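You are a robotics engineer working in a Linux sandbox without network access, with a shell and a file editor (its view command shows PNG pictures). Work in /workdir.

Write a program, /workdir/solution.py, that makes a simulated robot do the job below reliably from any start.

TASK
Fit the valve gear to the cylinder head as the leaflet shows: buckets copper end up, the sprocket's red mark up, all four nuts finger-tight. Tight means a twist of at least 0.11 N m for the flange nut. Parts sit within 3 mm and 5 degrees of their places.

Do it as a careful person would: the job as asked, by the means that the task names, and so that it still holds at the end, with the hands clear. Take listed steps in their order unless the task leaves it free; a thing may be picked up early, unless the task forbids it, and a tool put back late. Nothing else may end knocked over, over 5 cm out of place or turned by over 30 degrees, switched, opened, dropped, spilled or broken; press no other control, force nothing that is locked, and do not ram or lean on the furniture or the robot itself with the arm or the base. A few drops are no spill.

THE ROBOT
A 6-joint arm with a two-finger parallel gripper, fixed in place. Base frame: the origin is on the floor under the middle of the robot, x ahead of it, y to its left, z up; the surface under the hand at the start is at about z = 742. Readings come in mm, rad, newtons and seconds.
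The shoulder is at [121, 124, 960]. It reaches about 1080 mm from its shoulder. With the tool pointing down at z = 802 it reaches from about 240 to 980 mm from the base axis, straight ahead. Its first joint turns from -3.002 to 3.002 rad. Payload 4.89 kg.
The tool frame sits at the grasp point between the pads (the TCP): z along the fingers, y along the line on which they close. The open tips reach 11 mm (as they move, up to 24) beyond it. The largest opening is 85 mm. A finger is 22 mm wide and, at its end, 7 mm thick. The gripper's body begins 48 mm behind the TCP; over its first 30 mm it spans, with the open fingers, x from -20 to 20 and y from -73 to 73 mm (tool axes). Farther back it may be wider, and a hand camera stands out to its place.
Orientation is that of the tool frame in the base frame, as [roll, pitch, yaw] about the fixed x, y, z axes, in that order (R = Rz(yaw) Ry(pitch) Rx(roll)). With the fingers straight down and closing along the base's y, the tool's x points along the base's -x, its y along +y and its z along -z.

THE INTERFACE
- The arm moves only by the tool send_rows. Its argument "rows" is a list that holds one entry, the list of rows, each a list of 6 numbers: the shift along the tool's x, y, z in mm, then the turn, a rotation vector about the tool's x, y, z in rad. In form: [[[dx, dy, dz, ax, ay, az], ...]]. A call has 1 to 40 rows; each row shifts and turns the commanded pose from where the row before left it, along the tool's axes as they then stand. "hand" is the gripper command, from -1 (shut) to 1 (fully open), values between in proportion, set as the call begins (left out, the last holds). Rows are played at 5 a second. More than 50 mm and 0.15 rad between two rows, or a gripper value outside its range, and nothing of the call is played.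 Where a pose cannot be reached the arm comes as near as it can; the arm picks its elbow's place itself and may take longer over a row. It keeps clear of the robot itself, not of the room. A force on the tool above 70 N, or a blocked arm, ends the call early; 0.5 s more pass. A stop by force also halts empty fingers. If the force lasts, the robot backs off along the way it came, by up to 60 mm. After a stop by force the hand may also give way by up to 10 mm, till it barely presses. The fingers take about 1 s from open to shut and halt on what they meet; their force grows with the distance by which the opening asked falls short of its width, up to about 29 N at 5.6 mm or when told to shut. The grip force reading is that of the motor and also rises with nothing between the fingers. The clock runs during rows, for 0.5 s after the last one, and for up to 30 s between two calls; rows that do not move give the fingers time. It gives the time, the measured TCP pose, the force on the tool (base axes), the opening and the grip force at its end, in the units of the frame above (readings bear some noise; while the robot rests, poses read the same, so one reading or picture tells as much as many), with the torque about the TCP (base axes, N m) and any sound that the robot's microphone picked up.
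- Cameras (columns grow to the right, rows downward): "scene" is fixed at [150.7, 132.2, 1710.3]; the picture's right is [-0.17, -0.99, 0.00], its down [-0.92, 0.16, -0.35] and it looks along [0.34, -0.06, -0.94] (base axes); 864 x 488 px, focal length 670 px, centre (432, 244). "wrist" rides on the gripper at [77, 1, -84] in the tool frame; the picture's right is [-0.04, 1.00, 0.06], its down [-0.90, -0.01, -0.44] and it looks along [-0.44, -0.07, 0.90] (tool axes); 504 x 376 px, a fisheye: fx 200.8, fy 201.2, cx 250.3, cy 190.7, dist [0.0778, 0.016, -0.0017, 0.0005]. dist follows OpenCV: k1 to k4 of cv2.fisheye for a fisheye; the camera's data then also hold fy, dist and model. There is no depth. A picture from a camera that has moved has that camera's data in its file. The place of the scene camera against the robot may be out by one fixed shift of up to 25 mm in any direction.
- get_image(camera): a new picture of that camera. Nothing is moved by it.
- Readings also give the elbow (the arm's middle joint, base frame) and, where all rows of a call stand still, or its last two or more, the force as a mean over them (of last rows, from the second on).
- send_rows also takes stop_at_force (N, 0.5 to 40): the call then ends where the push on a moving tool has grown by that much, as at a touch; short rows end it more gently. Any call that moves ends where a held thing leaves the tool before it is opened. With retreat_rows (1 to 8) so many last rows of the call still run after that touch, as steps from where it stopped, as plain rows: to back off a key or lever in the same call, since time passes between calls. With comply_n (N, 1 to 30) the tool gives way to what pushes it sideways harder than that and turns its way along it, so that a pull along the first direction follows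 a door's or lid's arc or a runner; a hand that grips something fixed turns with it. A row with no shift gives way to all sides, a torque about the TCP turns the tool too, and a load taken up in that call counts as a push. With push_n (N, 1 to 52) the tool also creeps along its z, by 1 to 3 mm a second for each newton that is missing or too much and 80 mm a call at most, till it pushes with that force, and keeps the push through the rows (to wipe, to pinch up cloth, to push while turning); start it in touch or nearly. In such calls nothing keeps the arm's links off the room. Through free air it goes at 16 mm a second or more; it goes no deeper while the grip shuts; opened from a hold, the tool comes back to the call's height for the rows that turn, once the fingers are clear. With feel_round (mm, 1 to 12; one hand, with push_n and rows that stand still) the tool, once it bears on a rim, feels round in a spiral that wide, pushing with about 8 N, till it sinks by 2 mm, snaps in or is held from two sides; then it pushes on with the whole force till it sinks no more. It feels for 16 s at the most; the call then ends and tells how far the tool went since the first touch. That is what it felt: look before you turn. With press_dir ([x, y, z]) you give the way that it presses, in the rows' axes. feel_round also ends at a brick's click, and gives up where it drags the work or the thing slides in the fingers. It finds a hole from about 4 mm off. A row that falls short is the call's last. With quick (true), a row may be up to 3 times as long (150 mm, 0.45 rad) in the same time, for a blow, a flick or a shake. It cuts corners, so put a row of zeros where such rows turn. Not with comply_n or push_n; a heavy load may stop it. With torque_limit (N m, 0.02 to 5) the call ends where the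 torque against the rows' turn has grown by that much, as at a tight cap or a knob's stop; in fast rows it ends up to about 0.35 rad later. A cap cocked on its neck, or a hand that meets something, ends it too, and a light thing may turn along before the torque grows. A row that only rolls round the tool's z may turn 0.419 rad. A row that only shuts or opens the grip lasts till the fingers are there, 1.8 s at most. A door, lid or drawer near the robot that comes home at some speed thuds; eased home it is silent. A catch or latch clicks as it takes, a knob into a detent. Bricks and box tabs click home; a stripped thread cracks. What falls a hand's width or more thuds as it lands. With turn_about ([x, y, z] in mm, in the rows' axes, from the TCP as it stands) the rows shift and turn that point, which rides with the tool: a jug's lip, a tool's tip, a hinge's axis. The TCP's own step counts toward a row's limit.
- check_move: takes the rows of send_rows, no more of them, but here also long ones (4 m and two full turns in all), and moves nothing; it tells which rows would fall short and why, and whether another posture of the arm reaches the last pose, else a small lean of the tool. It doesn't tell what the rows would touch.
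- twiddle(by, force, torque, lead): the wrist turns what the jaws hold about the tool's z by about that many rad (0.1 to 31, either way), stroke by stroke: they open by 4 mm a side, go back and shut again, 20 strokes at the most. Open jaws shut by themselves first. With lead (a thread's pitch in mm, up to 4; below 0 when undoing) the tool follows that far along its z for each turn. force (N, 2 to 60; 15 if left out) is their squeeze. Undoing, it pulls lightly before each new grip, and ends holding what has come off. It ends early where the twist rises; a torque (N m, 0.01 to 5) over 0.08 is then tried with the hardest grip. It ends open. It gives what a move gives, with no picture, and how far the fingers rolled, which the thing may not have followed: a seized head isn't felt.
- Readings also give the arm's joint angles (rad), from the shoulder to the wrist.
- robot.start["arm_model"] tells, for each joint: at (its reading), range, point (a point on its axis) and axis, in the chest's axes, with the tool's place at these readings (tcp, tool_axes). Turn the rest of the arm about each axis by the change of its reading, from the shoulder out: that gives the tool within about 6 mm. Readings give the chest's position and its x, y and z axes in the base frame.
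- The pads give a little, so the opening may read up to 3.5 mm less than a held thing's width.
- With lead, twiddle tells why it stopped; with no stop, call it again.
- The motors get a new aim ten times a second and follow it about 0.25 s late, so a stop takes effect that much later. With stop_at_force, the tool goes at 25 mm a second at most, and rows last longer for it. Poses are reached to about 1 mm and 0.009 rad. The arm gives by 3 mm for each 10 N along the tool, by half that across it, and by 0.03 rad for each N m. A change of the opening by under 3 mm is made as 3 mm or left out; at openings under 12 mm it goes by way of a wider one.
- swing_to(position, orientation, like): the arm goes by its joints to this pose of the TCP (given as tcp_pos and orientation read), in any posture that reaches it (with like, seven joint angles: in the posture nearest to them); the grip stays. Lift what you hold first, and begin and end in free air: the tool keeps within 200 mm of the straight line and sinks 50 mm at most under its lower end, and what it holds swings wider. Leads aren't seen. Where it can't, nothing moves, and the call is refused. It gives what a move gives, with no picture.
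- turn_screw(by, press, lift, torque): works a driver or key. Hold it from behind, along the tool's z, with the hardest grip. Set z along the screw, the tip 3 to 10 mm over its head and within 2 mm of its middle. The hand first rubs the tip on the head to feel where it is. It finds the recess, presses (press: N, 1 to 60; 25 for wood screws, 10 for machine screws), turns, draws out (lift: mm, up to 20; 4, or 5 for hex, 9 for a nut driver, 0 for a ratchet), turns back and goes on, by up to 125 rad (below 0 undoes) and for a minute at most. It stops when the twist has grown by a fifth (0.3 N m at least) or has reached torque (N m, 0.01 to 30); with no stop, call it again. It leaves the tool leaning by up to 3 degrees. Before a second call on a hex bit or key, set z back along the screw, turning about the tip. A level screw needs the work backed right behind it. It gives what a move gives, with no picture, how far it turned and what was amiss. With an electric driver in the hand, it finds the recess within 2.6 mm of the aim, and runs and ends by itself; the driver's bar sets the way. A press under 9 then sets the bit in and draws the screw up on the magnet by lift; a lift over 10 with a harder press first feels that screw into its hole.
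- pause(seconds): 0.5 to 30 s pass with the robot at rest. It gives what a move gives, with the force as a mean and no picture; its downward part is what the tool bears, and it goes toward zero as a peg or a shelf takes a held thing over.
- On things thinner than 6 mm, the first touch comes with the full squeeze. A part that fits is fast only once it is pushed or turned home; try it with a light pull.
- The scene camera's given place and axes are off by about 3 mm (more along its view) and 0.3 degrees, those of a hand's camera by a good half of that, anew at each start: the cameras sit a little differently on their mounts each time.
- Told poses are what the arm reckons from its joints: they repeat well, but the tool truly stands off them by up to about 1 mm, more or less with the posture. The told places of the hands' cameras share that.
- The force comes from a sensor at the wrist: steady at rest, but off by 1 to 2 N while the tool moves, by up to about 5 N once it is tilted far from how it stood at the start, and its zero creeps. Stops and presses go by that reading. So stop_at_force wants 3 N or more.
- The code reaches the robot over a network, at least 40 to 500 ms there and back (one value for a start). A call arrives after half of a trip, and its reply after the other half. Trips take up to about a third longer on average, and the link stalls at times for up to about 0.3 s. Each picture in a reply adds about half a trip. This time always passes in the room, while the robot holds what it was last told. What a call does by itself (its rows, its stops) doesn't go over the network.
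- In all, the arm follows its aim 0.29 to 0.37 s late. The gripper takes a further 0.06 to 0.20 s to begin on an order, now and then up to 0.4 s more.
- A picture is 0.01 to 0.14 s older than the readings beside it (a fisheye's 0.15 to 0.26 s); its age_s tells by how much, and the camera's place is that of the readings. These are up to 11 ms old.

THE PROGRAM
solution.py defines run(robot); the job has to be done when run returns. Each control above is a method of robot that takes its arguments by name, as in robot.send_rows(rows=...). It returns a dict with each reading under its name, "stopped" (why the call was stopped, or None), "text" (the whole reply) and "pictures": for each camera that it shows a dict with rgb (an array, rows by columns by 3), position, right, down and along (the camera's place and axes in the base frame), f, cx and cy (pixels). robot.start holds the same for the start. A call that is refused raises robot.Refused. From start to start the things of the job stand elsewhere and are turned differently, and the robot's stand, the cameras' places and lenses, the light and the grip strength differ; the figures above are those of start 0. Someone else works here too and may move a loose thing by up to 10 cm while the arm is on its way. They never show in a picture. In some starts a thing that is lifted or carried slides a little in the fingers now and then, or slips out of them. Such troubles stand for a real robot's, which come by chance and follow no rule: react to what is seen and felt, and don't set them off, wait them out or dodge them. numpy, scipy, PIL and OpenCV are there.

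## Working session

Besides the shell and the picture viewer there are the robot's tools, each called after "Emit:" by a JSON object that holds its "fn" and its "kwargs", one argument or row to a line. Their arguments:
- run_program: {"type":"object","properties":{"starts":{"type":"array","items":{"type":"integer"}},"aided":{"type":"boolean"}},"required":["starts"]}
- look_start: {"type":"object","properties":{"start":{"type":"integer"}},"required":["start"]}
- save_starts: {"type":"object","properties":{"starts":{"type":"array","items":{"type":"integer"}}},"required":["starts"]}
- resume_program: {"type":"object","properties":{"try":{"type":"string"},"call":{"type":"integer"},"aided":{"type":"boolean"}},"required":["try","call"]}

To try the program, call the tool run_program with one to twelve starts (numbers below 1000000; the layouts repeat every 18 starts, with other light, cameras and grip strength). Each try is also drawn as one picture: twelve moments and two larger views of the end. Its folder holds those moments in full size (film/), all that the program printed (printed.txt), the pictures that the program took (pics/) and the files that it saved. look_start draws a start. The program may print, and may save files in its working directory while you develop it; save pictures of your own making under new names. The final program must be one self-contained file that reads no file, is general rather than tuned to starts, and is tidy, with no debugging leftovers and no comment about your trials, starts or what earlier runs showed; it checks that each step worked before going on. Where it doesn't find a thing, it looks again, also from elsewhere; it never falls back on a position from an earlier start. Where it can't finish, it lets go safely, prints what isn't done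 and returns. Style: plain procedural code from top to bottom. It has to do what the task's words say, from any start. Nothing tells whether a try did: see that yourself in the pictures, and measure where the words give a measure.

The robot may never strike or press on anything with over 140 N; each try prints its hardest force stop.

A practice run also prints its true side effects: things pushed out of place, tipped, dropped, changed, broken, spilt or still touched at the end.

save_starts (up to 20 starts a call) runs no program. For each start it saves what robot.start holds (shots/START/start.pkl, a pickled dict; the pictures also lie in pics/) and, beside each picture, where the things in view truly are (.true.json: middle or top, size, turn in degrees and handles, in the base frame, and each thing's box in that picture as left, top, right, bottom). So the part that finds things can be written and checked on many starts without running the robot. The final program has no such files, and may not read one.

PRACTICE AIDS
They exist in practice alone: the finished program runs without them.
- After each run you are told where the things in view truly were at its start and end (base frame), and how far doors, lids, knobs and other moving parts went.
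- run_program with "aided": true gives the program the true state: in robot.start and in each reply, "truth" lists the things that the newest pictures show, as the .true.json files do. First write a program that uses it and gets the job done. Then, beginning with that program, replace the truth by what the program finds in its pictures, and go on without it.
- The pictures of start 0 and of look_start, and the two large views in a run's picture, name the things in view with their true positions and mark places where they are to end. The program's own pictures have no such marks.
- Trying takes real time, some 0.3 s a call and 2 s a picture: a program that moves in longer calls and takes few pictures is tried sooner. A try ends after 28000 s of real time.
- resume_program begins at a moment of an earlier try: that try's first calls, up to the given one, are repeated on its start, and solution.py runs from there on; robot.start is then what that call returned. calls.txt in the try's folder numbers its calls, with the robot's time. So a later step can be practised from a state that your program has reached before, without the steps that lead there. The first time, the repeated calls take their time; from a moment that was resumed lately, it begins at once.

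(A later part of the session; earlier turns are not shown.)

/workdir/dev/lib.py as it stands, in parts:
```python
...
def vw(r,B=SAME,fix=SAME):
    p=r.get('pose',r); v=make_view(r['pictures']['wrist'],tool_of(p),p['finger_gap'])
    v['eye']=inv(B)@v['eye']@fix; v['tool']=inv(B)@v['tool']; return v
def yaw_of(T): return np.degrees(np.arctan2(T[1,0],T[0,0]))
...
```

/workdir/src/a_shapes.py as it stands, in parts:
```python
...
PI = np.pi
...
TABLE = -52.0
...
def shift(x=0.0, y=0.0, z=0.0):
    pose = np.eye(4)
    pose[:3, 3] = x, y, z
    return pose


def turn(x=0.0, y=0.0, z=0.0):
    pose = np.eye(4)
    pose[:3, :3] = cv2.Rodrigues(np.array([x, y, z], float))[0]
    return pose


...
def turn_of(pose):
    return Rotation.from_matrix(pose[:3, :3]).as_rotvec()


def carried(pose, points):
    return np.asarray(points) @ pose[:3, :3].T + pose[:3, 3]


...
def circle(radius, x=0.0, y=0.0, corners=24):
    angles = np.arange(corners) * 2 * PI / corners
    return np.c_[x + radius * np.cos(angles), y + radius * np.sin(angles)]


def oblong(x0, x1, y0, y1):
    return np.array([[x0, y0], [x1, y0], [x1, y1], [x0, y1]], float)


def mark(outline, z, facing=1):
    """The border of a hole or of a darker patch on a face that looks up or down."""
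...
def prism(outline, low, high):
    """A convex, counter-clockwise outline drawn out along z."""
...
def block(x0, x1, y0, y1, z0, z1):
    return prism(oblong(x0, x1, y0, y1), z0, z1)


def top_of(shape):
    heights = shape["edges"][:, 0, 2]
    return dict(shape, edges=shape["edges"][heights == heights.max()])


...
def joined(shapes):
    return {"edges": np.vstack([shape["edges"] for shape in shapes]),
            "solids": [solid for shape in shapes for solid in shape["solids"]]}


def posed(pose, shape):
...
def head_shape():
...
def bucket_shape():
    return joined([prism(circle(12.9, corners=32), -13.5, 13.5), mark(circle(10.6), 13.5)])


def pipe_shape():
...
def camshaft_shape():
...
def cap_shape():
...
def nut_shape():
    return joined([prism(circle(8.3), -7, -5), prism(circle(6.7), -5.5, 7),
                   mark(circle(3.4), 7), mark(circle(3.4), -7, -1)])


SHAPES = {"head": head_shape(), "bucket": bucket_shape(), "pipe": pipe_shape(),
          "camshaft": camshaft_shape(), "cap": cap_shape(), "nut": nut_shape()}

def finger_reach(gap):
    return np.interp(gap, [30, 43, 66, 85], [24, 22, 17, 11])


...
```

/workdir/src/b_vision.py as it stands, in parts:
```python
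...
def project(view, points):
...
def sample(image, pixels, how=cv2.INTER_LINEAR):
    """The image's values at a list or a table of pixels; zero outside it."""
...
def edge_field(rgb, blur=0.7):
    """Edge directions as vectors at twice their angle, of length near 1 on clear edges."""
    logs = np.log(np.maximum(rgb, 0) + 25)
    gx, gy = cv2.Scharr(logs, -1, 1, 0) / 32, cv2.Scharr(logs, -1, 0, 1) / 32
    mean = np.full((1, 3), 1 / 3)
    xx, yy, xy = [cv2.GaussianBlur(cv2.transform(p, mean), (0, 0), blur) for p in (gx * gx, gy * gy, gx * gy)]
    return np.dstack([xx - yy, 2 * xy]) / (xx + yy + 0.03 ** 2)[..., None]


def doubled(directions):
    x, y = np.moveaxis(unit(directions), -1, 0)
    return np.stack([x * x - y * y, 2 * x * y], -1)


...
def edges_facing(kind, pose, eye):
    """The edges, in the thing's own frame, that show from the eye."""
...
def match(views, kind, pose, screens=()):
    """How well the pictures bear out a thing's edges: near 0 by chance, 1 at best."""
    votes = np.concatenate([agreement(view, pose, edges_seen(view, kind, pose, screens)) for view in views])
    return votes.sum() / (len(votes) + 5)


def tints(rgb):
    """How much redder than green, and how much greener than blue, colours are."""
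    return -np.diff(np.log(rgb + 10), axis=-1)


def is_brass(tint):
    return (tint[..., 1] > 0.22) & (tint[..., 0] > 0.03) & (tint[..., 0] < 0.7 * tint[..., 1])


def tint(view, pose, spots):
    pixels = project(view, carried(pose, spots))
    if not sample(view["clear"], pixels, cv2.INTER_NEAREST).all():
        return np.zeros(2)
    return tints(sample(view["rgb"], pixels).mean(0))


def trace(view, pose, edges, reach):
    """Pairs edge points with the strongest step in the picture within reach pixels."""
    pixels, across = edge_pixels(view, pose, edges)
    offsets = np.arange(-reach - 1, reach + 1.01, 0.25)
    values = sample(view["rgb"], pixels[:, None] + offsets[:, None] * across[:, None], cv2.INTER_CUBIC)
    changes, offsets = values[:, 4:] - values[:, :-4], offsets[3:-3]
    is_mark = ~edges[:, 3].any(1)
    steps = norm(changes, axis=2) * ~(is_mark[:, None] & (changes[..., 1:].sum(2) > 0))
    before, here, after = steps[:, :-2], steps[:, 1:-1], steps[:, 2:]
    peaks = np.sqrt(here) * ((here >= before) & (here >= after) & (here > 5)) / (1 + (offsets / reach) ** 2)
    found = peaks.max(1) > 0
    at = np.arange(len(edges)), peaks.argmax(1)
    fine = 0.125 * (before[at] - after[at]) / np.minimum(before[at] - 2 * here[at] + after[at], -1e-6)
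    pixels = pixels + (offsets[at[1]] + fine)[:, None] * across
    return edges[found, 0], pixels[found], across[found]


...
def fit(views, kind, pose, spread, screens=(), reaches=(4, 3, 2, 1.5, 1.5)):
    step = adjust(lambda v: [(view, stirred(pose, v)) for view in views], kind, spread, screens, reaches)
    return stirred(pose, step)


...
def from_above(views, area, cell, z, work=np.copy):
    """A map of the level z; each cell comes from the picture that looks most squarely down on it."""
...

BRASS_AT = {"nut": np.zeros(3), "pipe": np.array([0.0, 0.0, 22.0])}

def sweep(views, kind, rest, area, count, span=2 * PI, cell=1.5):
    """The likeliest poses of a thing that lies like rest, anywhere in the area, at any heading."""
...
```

View /workdir/v/a.png

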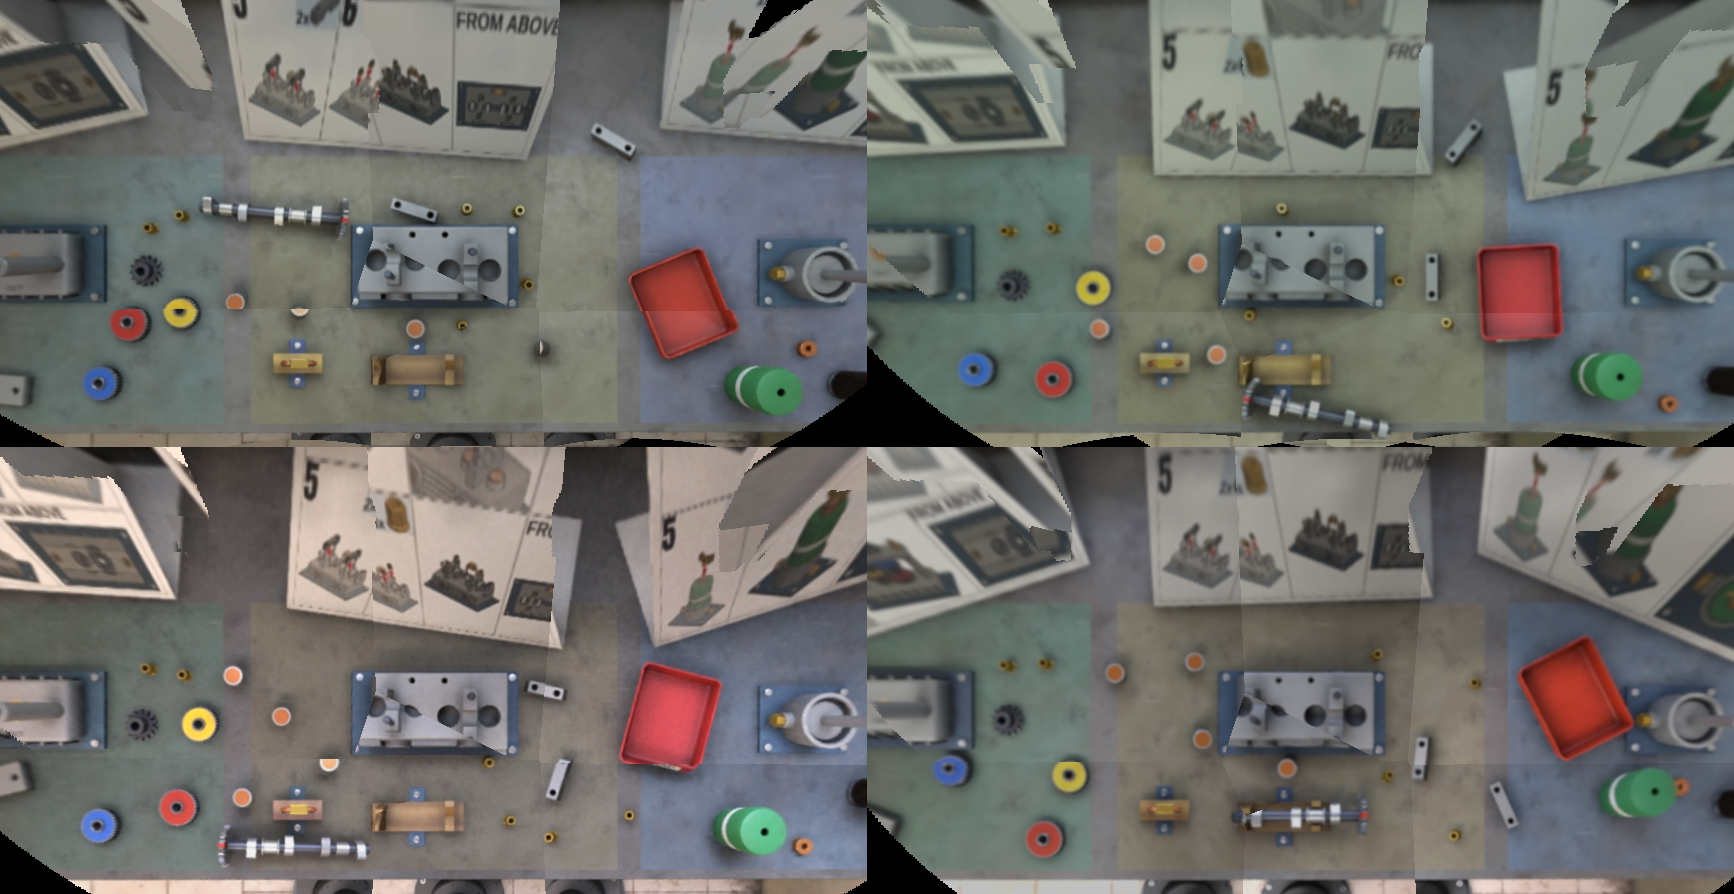

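View /workdir/v/b.png

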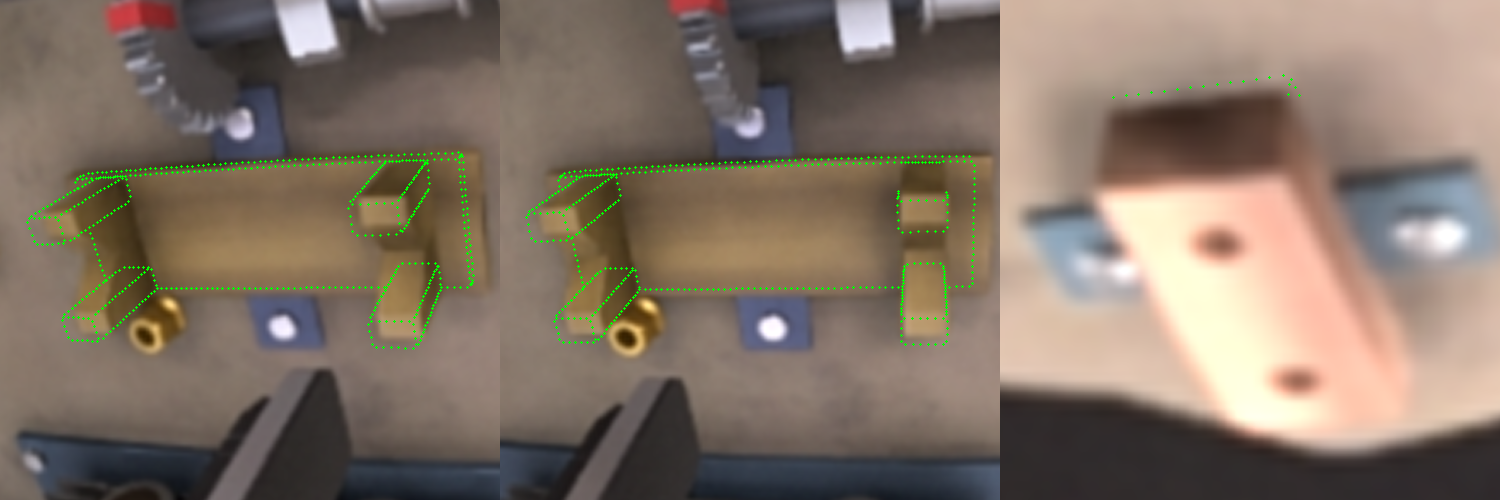

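```bash
cd /workdir && python3 - <<'E'
s=open('src/a_shapes.py').read()
a=s.index('SHAPES = '); b=s.index('def finger_reach')
s=s[:a]+'''def stand_shape(length, width, height, posts=()):
    """A wooden block, bolted down by two tabs."""
    shapes = [block(-length / 2, length / 2, -width / 2, width / 2, 0, height)]
    for side in (-1, 1):
        y = side * (width / 2 + 10)
        shapes += [top_of(block(-11, 11, y - 10, y + 10, 0, 3)), top_of(prism(circle(4.5, 0, y, 12), 3, 7))]
        shapes += [block(x - 6, x + 6, 16 * side - 4, 16 * side + 4, height, 37) for x in posts]
    return joined(shapes)


def leaflet_shape():
    """The lower border of a sheet that leans back from its foot and is lighter than the bench."""
    edges = mark(oblong(-210, 210, 0, 290)[::-1], 0)["edges"]
    return posed(LEAFLET_LEAN, {"edges": edges[edges[:, 0, 1] < 150], "solids": []})


LEAFLET_LEAN = turn(x=1.13)
SHAPES = {"head": head_shape(), "bucket": bucket_shape(), "pipe": pipe_shape(), "camshaft": camshaft_shape(),
          "cap": cap_shape(), "nut": nut_shape(), "holder": stand_shape(70, 28, 16),
          "cradle": stand_shape(138, 42, 6, (-50, 50)), "leaflet": leaflet_shape()}

RED, COPPER, BRASS = 0.1, 0.72, 1.28
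SPOTS = {"bucket": [(COPPER, np.c_[circle(7, corners=4), [13.5] * 4])],
         "nut": [(BRASS, np.c_[circle(5.2, corners=6), [5] * 6])],
         "pipe": [(COPPER, np.array([(x, 0, z) for x, z in ((-18, 19), (-14, 21.5), (14, 21.5), (18, 19))])),
                  (BRASS, np.c_[oblong(-6, 6, -3, 3), [25] * 4])],
         "camshaft": [(RED, np.array([(109.5, 0, 26)]))]}


'''+s[b:]
open('src/a_shapes.py','w').write(s)
s=open('src/b_vision.py').read()
a=s.index('def tints'); b=s.index('def trace')
s=s[:a]+'''def tints(rgb):
    """Colours as complex numbers: how much redder than green, and how much greener than blue."""
    logs = np.log(np.maximum(rgb, 0) + 10)
    return logs[..., 0] - logs[..., 1] + 1j * (logs[..., 1] - logs[..., 2])


def likeness(rgb, hue):
    tint = tints(rgb)
    return np.minimum(abs(tint) / 0.65, 1) ** 2 * np.exp(-((np.angle(tint) - hue) / 0.3) ** 2)


def colour_match(views, kind, pose):
    """How well a thing's coloured spots show their colours, each in its best picture."""
    return np.mean([np.max([likeness(sample(view["rgb"], project(view, carried(pose, spots))), hue)
                            for view in views], 0).mean() for hue, spots in SPOTS[kind]])


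'''+s[b:]
s=s.replace('''    return np.dstack([xx - yy, 2 * xy]) / (xx + yy + 0.03 ** 2)[..., None]''','''    return np.dstack([xx - yy, 2 * xy]) / (cv2.dilate(xx + yy, np.ones((3, 3))) + 0.025 ** 2)[..., None]''')
a=s.index('BRASS_AT = ')
s=s[:a]+'''def sweep(views, kind, rest, area, count, headings=(0, 2 * PI), cell=1.5):
    """The likeliest poses of a thing that lies like rest, anywhere in the area, turned any way."""
    edges = edges_facing(kind, rest, rest[:3, 3] + [0.1, 0.1, 400])
    edges = edges[np.random.default_rng(0).permutation(len(edges))[:200]]
    points = carried(rest, edges[:, 0])
    wanted = doubled(edges[:, 1] @ rest[:2, :3].T) @ [-1, 1j]
    radius = norm(points[:, :2], axis=1).max() + 3
    margin = int(radius / cell) + 2
    wide = np.array(area) + margin * cell * np.array([-1, 1, -1, 1])
    layer = np.unique(np.round((points[:, 2].max() - points[:, 2]) / (4 * cell)), return_inverse=True)[1]
    charts = [from_above(views, wide, cell, points[layer == i, 2].mean(), edge_field).view(np.complex64)[..., 0]
              for i in range(layer.max() + 1)]
    busy = cv2.dilate(abs(charts[np.bincount(layer).argmax()]), np.ones((int(30 / cell),) * 2)) > 0.6
    row, column = np.nonzero(busy[margin:-margin, margin:-margin])
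    for hue, spots in SPOTS.get(kind, ()):
        spots = carried(rest, spots)
        points = np.vstack([spots, points])
        wanted = np.r_[[4.0] * len(spots), wanted]
        layer = np.r_[[len(charts)] * len(spots), layer]
        charts.append(likeness(from_above(views, wide, cell, spots[:, 2].mean()), hue))
    turning = 2 * (np.arange(len(points)) >= len(points) - len(edges))
    columns, charts, found = busy.shape[1], np.array(charts, np.complex64).ravel(), []
    for heading in np.linspace(*headings, int(np.ptp(headings) * radius / (2.5 * cell)) + 1, endpoint=False):
        offsets = np.round(carried(turn(z=heading), points)[:, :2] / cell).astype(int) @ [1, columns] + layer * busy.size
        weights = (wanted * np.exp(-1j * turning * heading)).astype(np.complex64)
        cells = (row + margin) * columns + column + margin
        scores = np.zeros(len(cells), np.float32)
        for i, (offset, weight) in enumerate(zip(offsets, weights)):
            scores += (charts[cells + offset] * weight).real
            if i % 32 == 31 and len(cells) > 200 * count:
                keep = np.argpartition(-scores, len(cells) // 8)[:len(cells) // 8]
                cells, scores = cells[keep], scores[keep]
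        found.append(np.c_[scores, wide[0] + cells % columns * cell, wide[2] + cells // columns * cell,
                           np.full(len(cells), heading)])
    found, poses = np.vstack(found), []
    while len(found) and len(poses) < count:
        _, x, y, heading = found[found[:, 0].argmax()]
        poses.append(shift(x, y) @ turn(z=heading) @ rest)
        other_way = (np.cos(found[:, 3] - heading) < 0.5) & (np.ptp(headings) > 4)
        found = found[(np.hypot(found[:, 1] - x, found[:, 2] - y) > 7 * cell) | other_way]
    return poses


'''
open('src/b_vision.py','w').write(s)
E
cat >> dev/lib.py <<'E'
def balance(V,v0):
    g=sample(v0['rgb'],project(v0,np.array([[0,0,0],[0,30,0],[0,-30,0],[80,35,0],[-80,35,0.]]))).mean(0)
    for v in V: v['rgb']=v['rgb']*(g.mean()/g)
E
cat > dev/t8.py <<'E'
from lib import *
cal=pickle.load(open('dev/cal.pkl','rb'))
A=(-400,450,-260,240)
K=dict(bucket=('tappet bucket',shift(z=TABLE+13.5),0,12),nut=('flange nut',shift(z=TABLE+7),0,20),cap=('bearing cap',shift(z=TABLE+9),PI,6),
 pipe=('oil pipe',shift(z=TABLE+33),PI,8),camshaft=('camshaft',None,2*PI,3),holder=('h',shift(z=TABLE),PI,2),cradle=('c',shift(z=TABLE),PI,2))
R={k:[] for k in K};T={k:0 for k in K}
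for n,(s,(B,fix)) in enumerate(cal.items()):
    if not s or n%2!=int(sys.argv[1]): continue
    L=pickle.load(open(f'runs/009_start{s}/log.pkl','rb'))
    V=[vw(r,B,fix) for g,r in L if g in('survey','over')]; balance(V,V[0])
    tr=[t for g,r in L for t in r['truth']]+[dict(name='h',centre=carried(B,[-205,-145,TABLE])),dict(name='c',centre=carried(B,[-25,-155,TABLE]))]
    for kind,(name,rest,span,n) in K.items():
        t0=time.time()
        for rs in [rest] if rest is not None else [shift(z=TABLE+26)@turn(y=-.04)]:
          for rank,p in enumerate(sweep(V,kind,rs,A,n,(0,span),2.2 if kind in('camshaft','cradle','holder') else 1.5)):
            if abs(p[0,3])<124 and abs(p[1,3])<62: continue
            W=sorted(V,key=lambda v:norm(v['eye'][:2,3]-p[:2,3]))[:2]
            q=fit(W,kind,p,[3,3,8,.2,.05,.05] if kind=='camshaft' else [3,3,1,0,0,.05*(span>0)],SHAPES['head']['solids'])
            c=carried(B@q,[11.5*(kind=='camshaft'),0,0])
            t=min(tr,key=lambda t:norm(t['centre']-c)); d=norm(t['centre']-c)
            R[kind].append((t['name'] if d<4 else '-',s,rank,round(float(match(W,kind,q,SHAPES['head']['solids'])),2),q[:3,3].round(),round(float(colour_match(W,kind,q)),2) if kind in SPOTS else 0))
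        T[kind]+=(time.time()-t0)/6
    t0=time.time()
    for a in((-800,-400,70,260),(-200,200,70,260),(350,750,50,260)):
        p=sweep(V,'leaflet',shift(z=TABLE),a,1,(-.55,.55),3)[0]; W=sorted(V,key=lambda v:norm(v['eye'][:2,3]-p[:2,3]))[:3]
        q=fit(W,'leaflet',p,[5,5,0,.05,0,.05]); c=carried(B@p,[0,96,133]); t=min(tr,key=lambda t:norm(t['centre']-c))
        print(s,p[:2,3],round(yaw_of(p)),turn_of(inv(p)@q)[0].round(2),round(match(W,'leaflet',q),2),round(norm(t['centre']-c)),end=' | ')
    print(round(time.time()-t0,1))
for kind,rs in R.items():
    good=[r for r in rs if r[0]==K[kind][0]]; bad=sorted([r for r in rs if r[0] not in(K[kind][0],'pillar nut')],key=lambda r:-r[3]-.3*r[5])
    if good: print(kind,round(T[kind],1),len(good),'rank',max(r[2] for r in good),'score',sorted(r[3] for r in good)[:5],'colour',sorted(r[5] for r in good)[:4])
    for r in bad[:3]: print('   ',*r)
E
(python3 dev/t8.py 0 > /tmp/o0 & python3 dev/t8.py 1 >/tmp/o1; wait); cat /tmp/o0 /tmp/o1
```

```text
10 [-593.  184.] -3 -0.04 0.76 299 | 10 [-14. 127.] -9 -0.03 0.73 3 | 10 [527. 161.] 18 -0.05 0.59 5 | 1.1
12 [-632.  181.] 12 -0.07 0.8 343 | 12 [-74. 175.] -5 -0.02 0.71 3 | 12 [548. 188.] -5 -0.02 0.71 2 | 1.1
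14 [-509.  184.] 24 -0.07 0.8 263 | 14 [-53. 169.] -3 0.02 0.74 2 | 14 [569. 125.] 7 -0.07 0.6 10 | 1.1
2 [-632.  145.] -22 0.06 0.39 272 | 2 [ 10. 190.] 9 -0.01 0.71 3 | 2 [539. 164.] 11 -0.01 0.6 1 | 1.1
5 [-605.  136.] -14 -0.01 0.5 254 | 5 [ 31. 184.] 7 -0.02 0.74 3 | 5 [533. 197.] 9 -0.03 0.69 1 | 1.2
8 [-512.  160.] 18 0.01 0.78 246 | 8 [-11. 166.] 1 -0.01 0.76 1 | 8 [461. 158.] -22 0.0 0.78 3 | 1.2
bucket 0.3 24 rank 3 score [0.43, 0.47, 0.48, 0.5, 0.52] colour [0.07, 0.33, 0.38, 0.4]
    - 12 9 0.34 [-205. -121.  -39.] 0.0
    - 14 9 0.21 [-226. -143.  -39.] 0.38
    - 12 10 0.3 [-206. -169.  -39.] 0.0
nut 0.4 24 rank 6 score [0.28, 0.29, 0.32, 0.33, 0.33] colour [0.3, 0.33, 0.54, 0.56]
    - 8 4 0.27 [-210. -143.  -45.] 0.95
    - 10 3 0.19 [-198. -145.  -45.] 0.97
    - 2 4 0.19 [-210. -146.  -45.] 0.96
cap 0.4 12 rank 1 score [0.5, 0.51, 0.53, 0.54, 0.54] colour [0, 0, 0, 0]
    - 10 2 0.35 [-244. -251.  -43.] 0
    - 14 2 0.29 [-399.  223.  -43.] 0
    - 2 5 0.27 [411. -28. -43.] 0
pipe 0.8 6 rank 0 score [0.25, 0.28, 0.3, 0.33, 0.4] colour [0.7, 0.81, 0.81, 0.83]
    - 12 7 0.34 [ 324. -110.  -19.] 0.01
    - 2 1 0.16 [ -60. -153.  -20.] 0.27
    - 5 1 0.22 [-187.  189.  -19.] 0.02
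camshaft 1.4 3 rank 0 score [0.24, 0.27, 0.28] colour [0.97, 0.98, 1.0]
    - 14 0 0.22 [  18. -204.  -33.] 1.0
    - 5 1 0.1 [ 26. -81. -21.] 0.0
    - 10 1 0.09 [-221.  -98.  -31.] 0.0
holder 0.2 6 rank 0 score [0.4, 0.47, 0.47, 0.5, 0.51] colour [0, 0, 0, 0]
    - 2 1 0.26 [ -26. -146.  -52.] 0
    - 14 1 0.25 [ -26. -145.  -52.] 0
    - 10 1 0.16 [ -62. -258.  -54.] 0
cradle 0.4 6 rank 0 score [0.21, 0.28, 0.31, 0.36, 0.37] colour [0, 0, 0, 0]
    - 8 1 0.17 [130. 192. -53.] 0
11 [-602.  145.] 1 0.0 0.56 288 | 11 [ 70. 169.] 1 0.0 0.7 5 | 11 [575. 182.] -9 -0.02 0.65 5 | 1.1
13 [-626.  151.] 11 -0.07 0.73 306 | 13 [ 82. 172.] 9 -0.02 0.75 4 | 13 [542. 173.] -30 -0.04 0.79 4 | 1.1
16 [-563.  169.] 3 -0.04 0.79 280 | 16 [-11. 136.] -1 -0.02 0.72 3 | 16 [539. 134.] 11 -0.03 0.55 7 | 1.2
3 [-647.  187.] -3 -0.07 0.75 317 | 3 [ 31. 151.] -5 -0.01 0.74 3 | 3 [569. 167.] -24 -0.02 0.74 6 | 1.2
6 [-587.  187.] 3 -0.04 0.84 292 | 6 [ 70. 148.] -3 -0.01 0.73 3 | 6 [539. 146.] -32 -0.01 0.72 12 | 1.1
9 [-650.  151.] -7 -0.0 0.72 308 | 9 [-35. 172.] 7 -0.03 0.78 2 | 9 [518. 122.] -18 -0.02 0.76 2 | 1.1
bucket 0.3 24 rank 3 score [0.51, 0.51, 0.51, 0.51, 0.52] colour [0.48, 0.49, 0.52, 0.57]
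    - 11 5 0.33 [-205. -121.  -39.] 0.0
    - 3 10 0.31 [ 287. -251.  -38.] 0.01
    - 13 8 0.29 [-206. -123.  -39.] 0.0
nut 0.4 23 rank 7 score [0.29, 0.3, 0.3, 0.32, 0.33] colour [0.42, 0.57, 0.64, 0.64]
    - 11 3 0.25 [-210. -144.  -45.] 0.99
    - 11 4 0.23 [-198. -143.  -45.] 0.98
    - 16 4 0.21 [-209. -146.  -45.] 0.98
cap 0.4 12 rank 1 score [0.46, 0.53, 0.54, 0.55, 0.56] colour [0, 0, 0, 0]
pipe 0.8 6 rank 0 score [0.26, 0.29, 0.36, 0.39, 0.41] colour [0.8, 0.81, 0.88, 0.88]
    - 6 2 0.35 [ -16. -145.  -19.] 0.06
    - 13 3 0.34 [ -17. -157.  -19.] 0.0
    - 6 7 0.24 [ 146. -152.  -19.] 0.03
camshaft 1.4 2 rank 0 score [0.26, 0.26] colour [0.85, 0.98]
    - 13 0 0.12 [ 29. -83. -26.] 0.0
    - 6 1 0.12 [  -1. -156.  -22.] 0.0
    - 11 1 0.08 [  11. -155.  -21.] 0.0
holder 0.2 6 rank 0 score [0.44, 0.46, 0.47, 0.47, 0.47] colour [0, 0, 0, 0]
    - 16 1 0.3 [ -25. -145.  -52.] 0
    - 11 1 0.28 [ -25. -145.  -52.] 0
    - 3 1 0.28 [ -25. -145.  -52.] 0
cradle 0.4 6 rank 0 score [0.27, 0.27, 0.31, 0.33, 0.33] colour [0, 0, 0, 0]
    - 11 1 0.19 [  -0. -155.  -52.] 0
    - 6 1 0.17 [237. 162. -53.] 0
```

```bash
cd /workdir && df -h . | tail -1; ls runs/009_start2/pics | head -8; head -5 runs/009_start2/calls.txt | cut -c1-200; python3 - <<'E'
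import pickle
st=pickle.load(open('shots/3/start.pkl','rb'))
print({k:v for k,v in st.items() if k not in('pictures','text','arm_model')}); print(str(st['arm_model'])[:700])
E
grep -n "twiddle" -B8 -A12 dev/x4b.py | head -60; grep -i "rolled\|twist" runs/007_start0/printed.txt | cut -c1-420 | head -5
```

```text
/dev/vda        252G  1.9G   80G   3% /
000_scene.json
000_scene.png
000_wrist.json
000_wrist.png
005_wrist.json
005_wrist.png
007_wrist.json
007_wrist.png
1 1.0 s send_rows
2 3.3 s send_rows
3 5.0 s send_rows
4 5.3 s get_image
5 7.2 s send_rows
{'stopped': None, 't': 0.0, 'tcp_pos': [303.0, -333.0, 1040.9], 'orientation': [-3.14, 0.0, -3.14], 'ft_force': [0.0, 0.0, 0.0], 'moment': [0.0, 0.0, 0.0], 'finger_gap': 85.0, 'gripper_force': 0.0, 'joint angles': [-1.271, -0.216, 0.0, 2.025, 1.81, 1.571, -1.274], 'elbow': [39.8, 89.0, 1374.8], 'chest position': [-0.2, -0.1, 960.2], 'chest axes': [[1.0, 0.0, 0.0], [0.0, 1.0, 0.0], [0.0, 0.0, 1.0]]}
{'at': [-1.27147, -0.21642, 0.0, 2.02476, 1.80921, 1.57132, -1.27357], 'range': [[-2.96706, 2.96706], [-1.65806, 1.95477], [0.0, 0.0], [0.03491, 2.86234], [-1.15192, 4.76475], [-2.96706, 2.96706], [-3.05433, 3.05433]], 'point': [[60.0, 0.0, 0.0], [191.9, 40.7, 0.0], [191.9, 40.7, 0.0], [39.8, 89.3, 415.1], [152.1, -274.8, 322.9], [273.5, -237.3, 322.9], [303.0, -333.0, 223.0]], 'axis': [[0.0, 0.0, 1.0], [0.9555, 0.2949, 0.0], [0.0, 0.0, 0.0], [0.9555, 0.2949, 0.0], [-0.9555, -0.2949, 0.0], [-0.2949, 0.9555, -0.0009], [-0.0002, -0.001, -1.0]], 'slides': [False, False, False, False, False, False, False], 'tcp': [302.9, -333.1, 80.9], 'tool_axes': [[-1.0, -0.0021, 0.0002], [-0.0021, 1.0, -0.001
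44-        goc(robot, [b[0], b[1], T + 24 + 4.5], Q, step=10, tag='pick')
45-        grip(robot, 0)
46-        goc(robot, [b[0], b[1], 910], Q); shot(robot, 'hnut')
47-        p = O + H @ [s[0], s[1], 50 + 28.5]
48-        goc(robot, [p[0], p[1], 910], R0)
49-        goc(robot, p + [0, 0, 4], R0, tag='above'); tell(shot(robot, 'anut'), 'flange nut')
50-        goc(robot, p + [0, 0, -10], R0, step=1, stop_at_force=4, tag='insert'); tell(shot(robot, 'anut'), 'flange nut')
51-        for i in range(4):
52:            r = robot.twiddle(by=25, force=15, torque=0.16, lead=1.25); S['r'] = r; S['cmd'] = pose(r)
53-            print(r['text'].split('ft_force')[0], r['finger_gap'], r['text'].split('chest axes')[1][55:]); tell(shot(robot, 'tnut'), 'flange nut')
54-            if 'twist' in r['text'] or 'tight' in r['text']: break
55-        goc(robot, [p[0], p[1], 910], S['cmd'][1]); tell(shot(robot, 'dnut'), 'flange nut')
56-    dump()
 0.0 ingers rolled: 0.0
 0.0 ingers rolled: 0.0
 0.0 ingers rolled: 0.0
 0.0 ingers rolled: 0.0
 23.8 ingers rolled: 18.5
```

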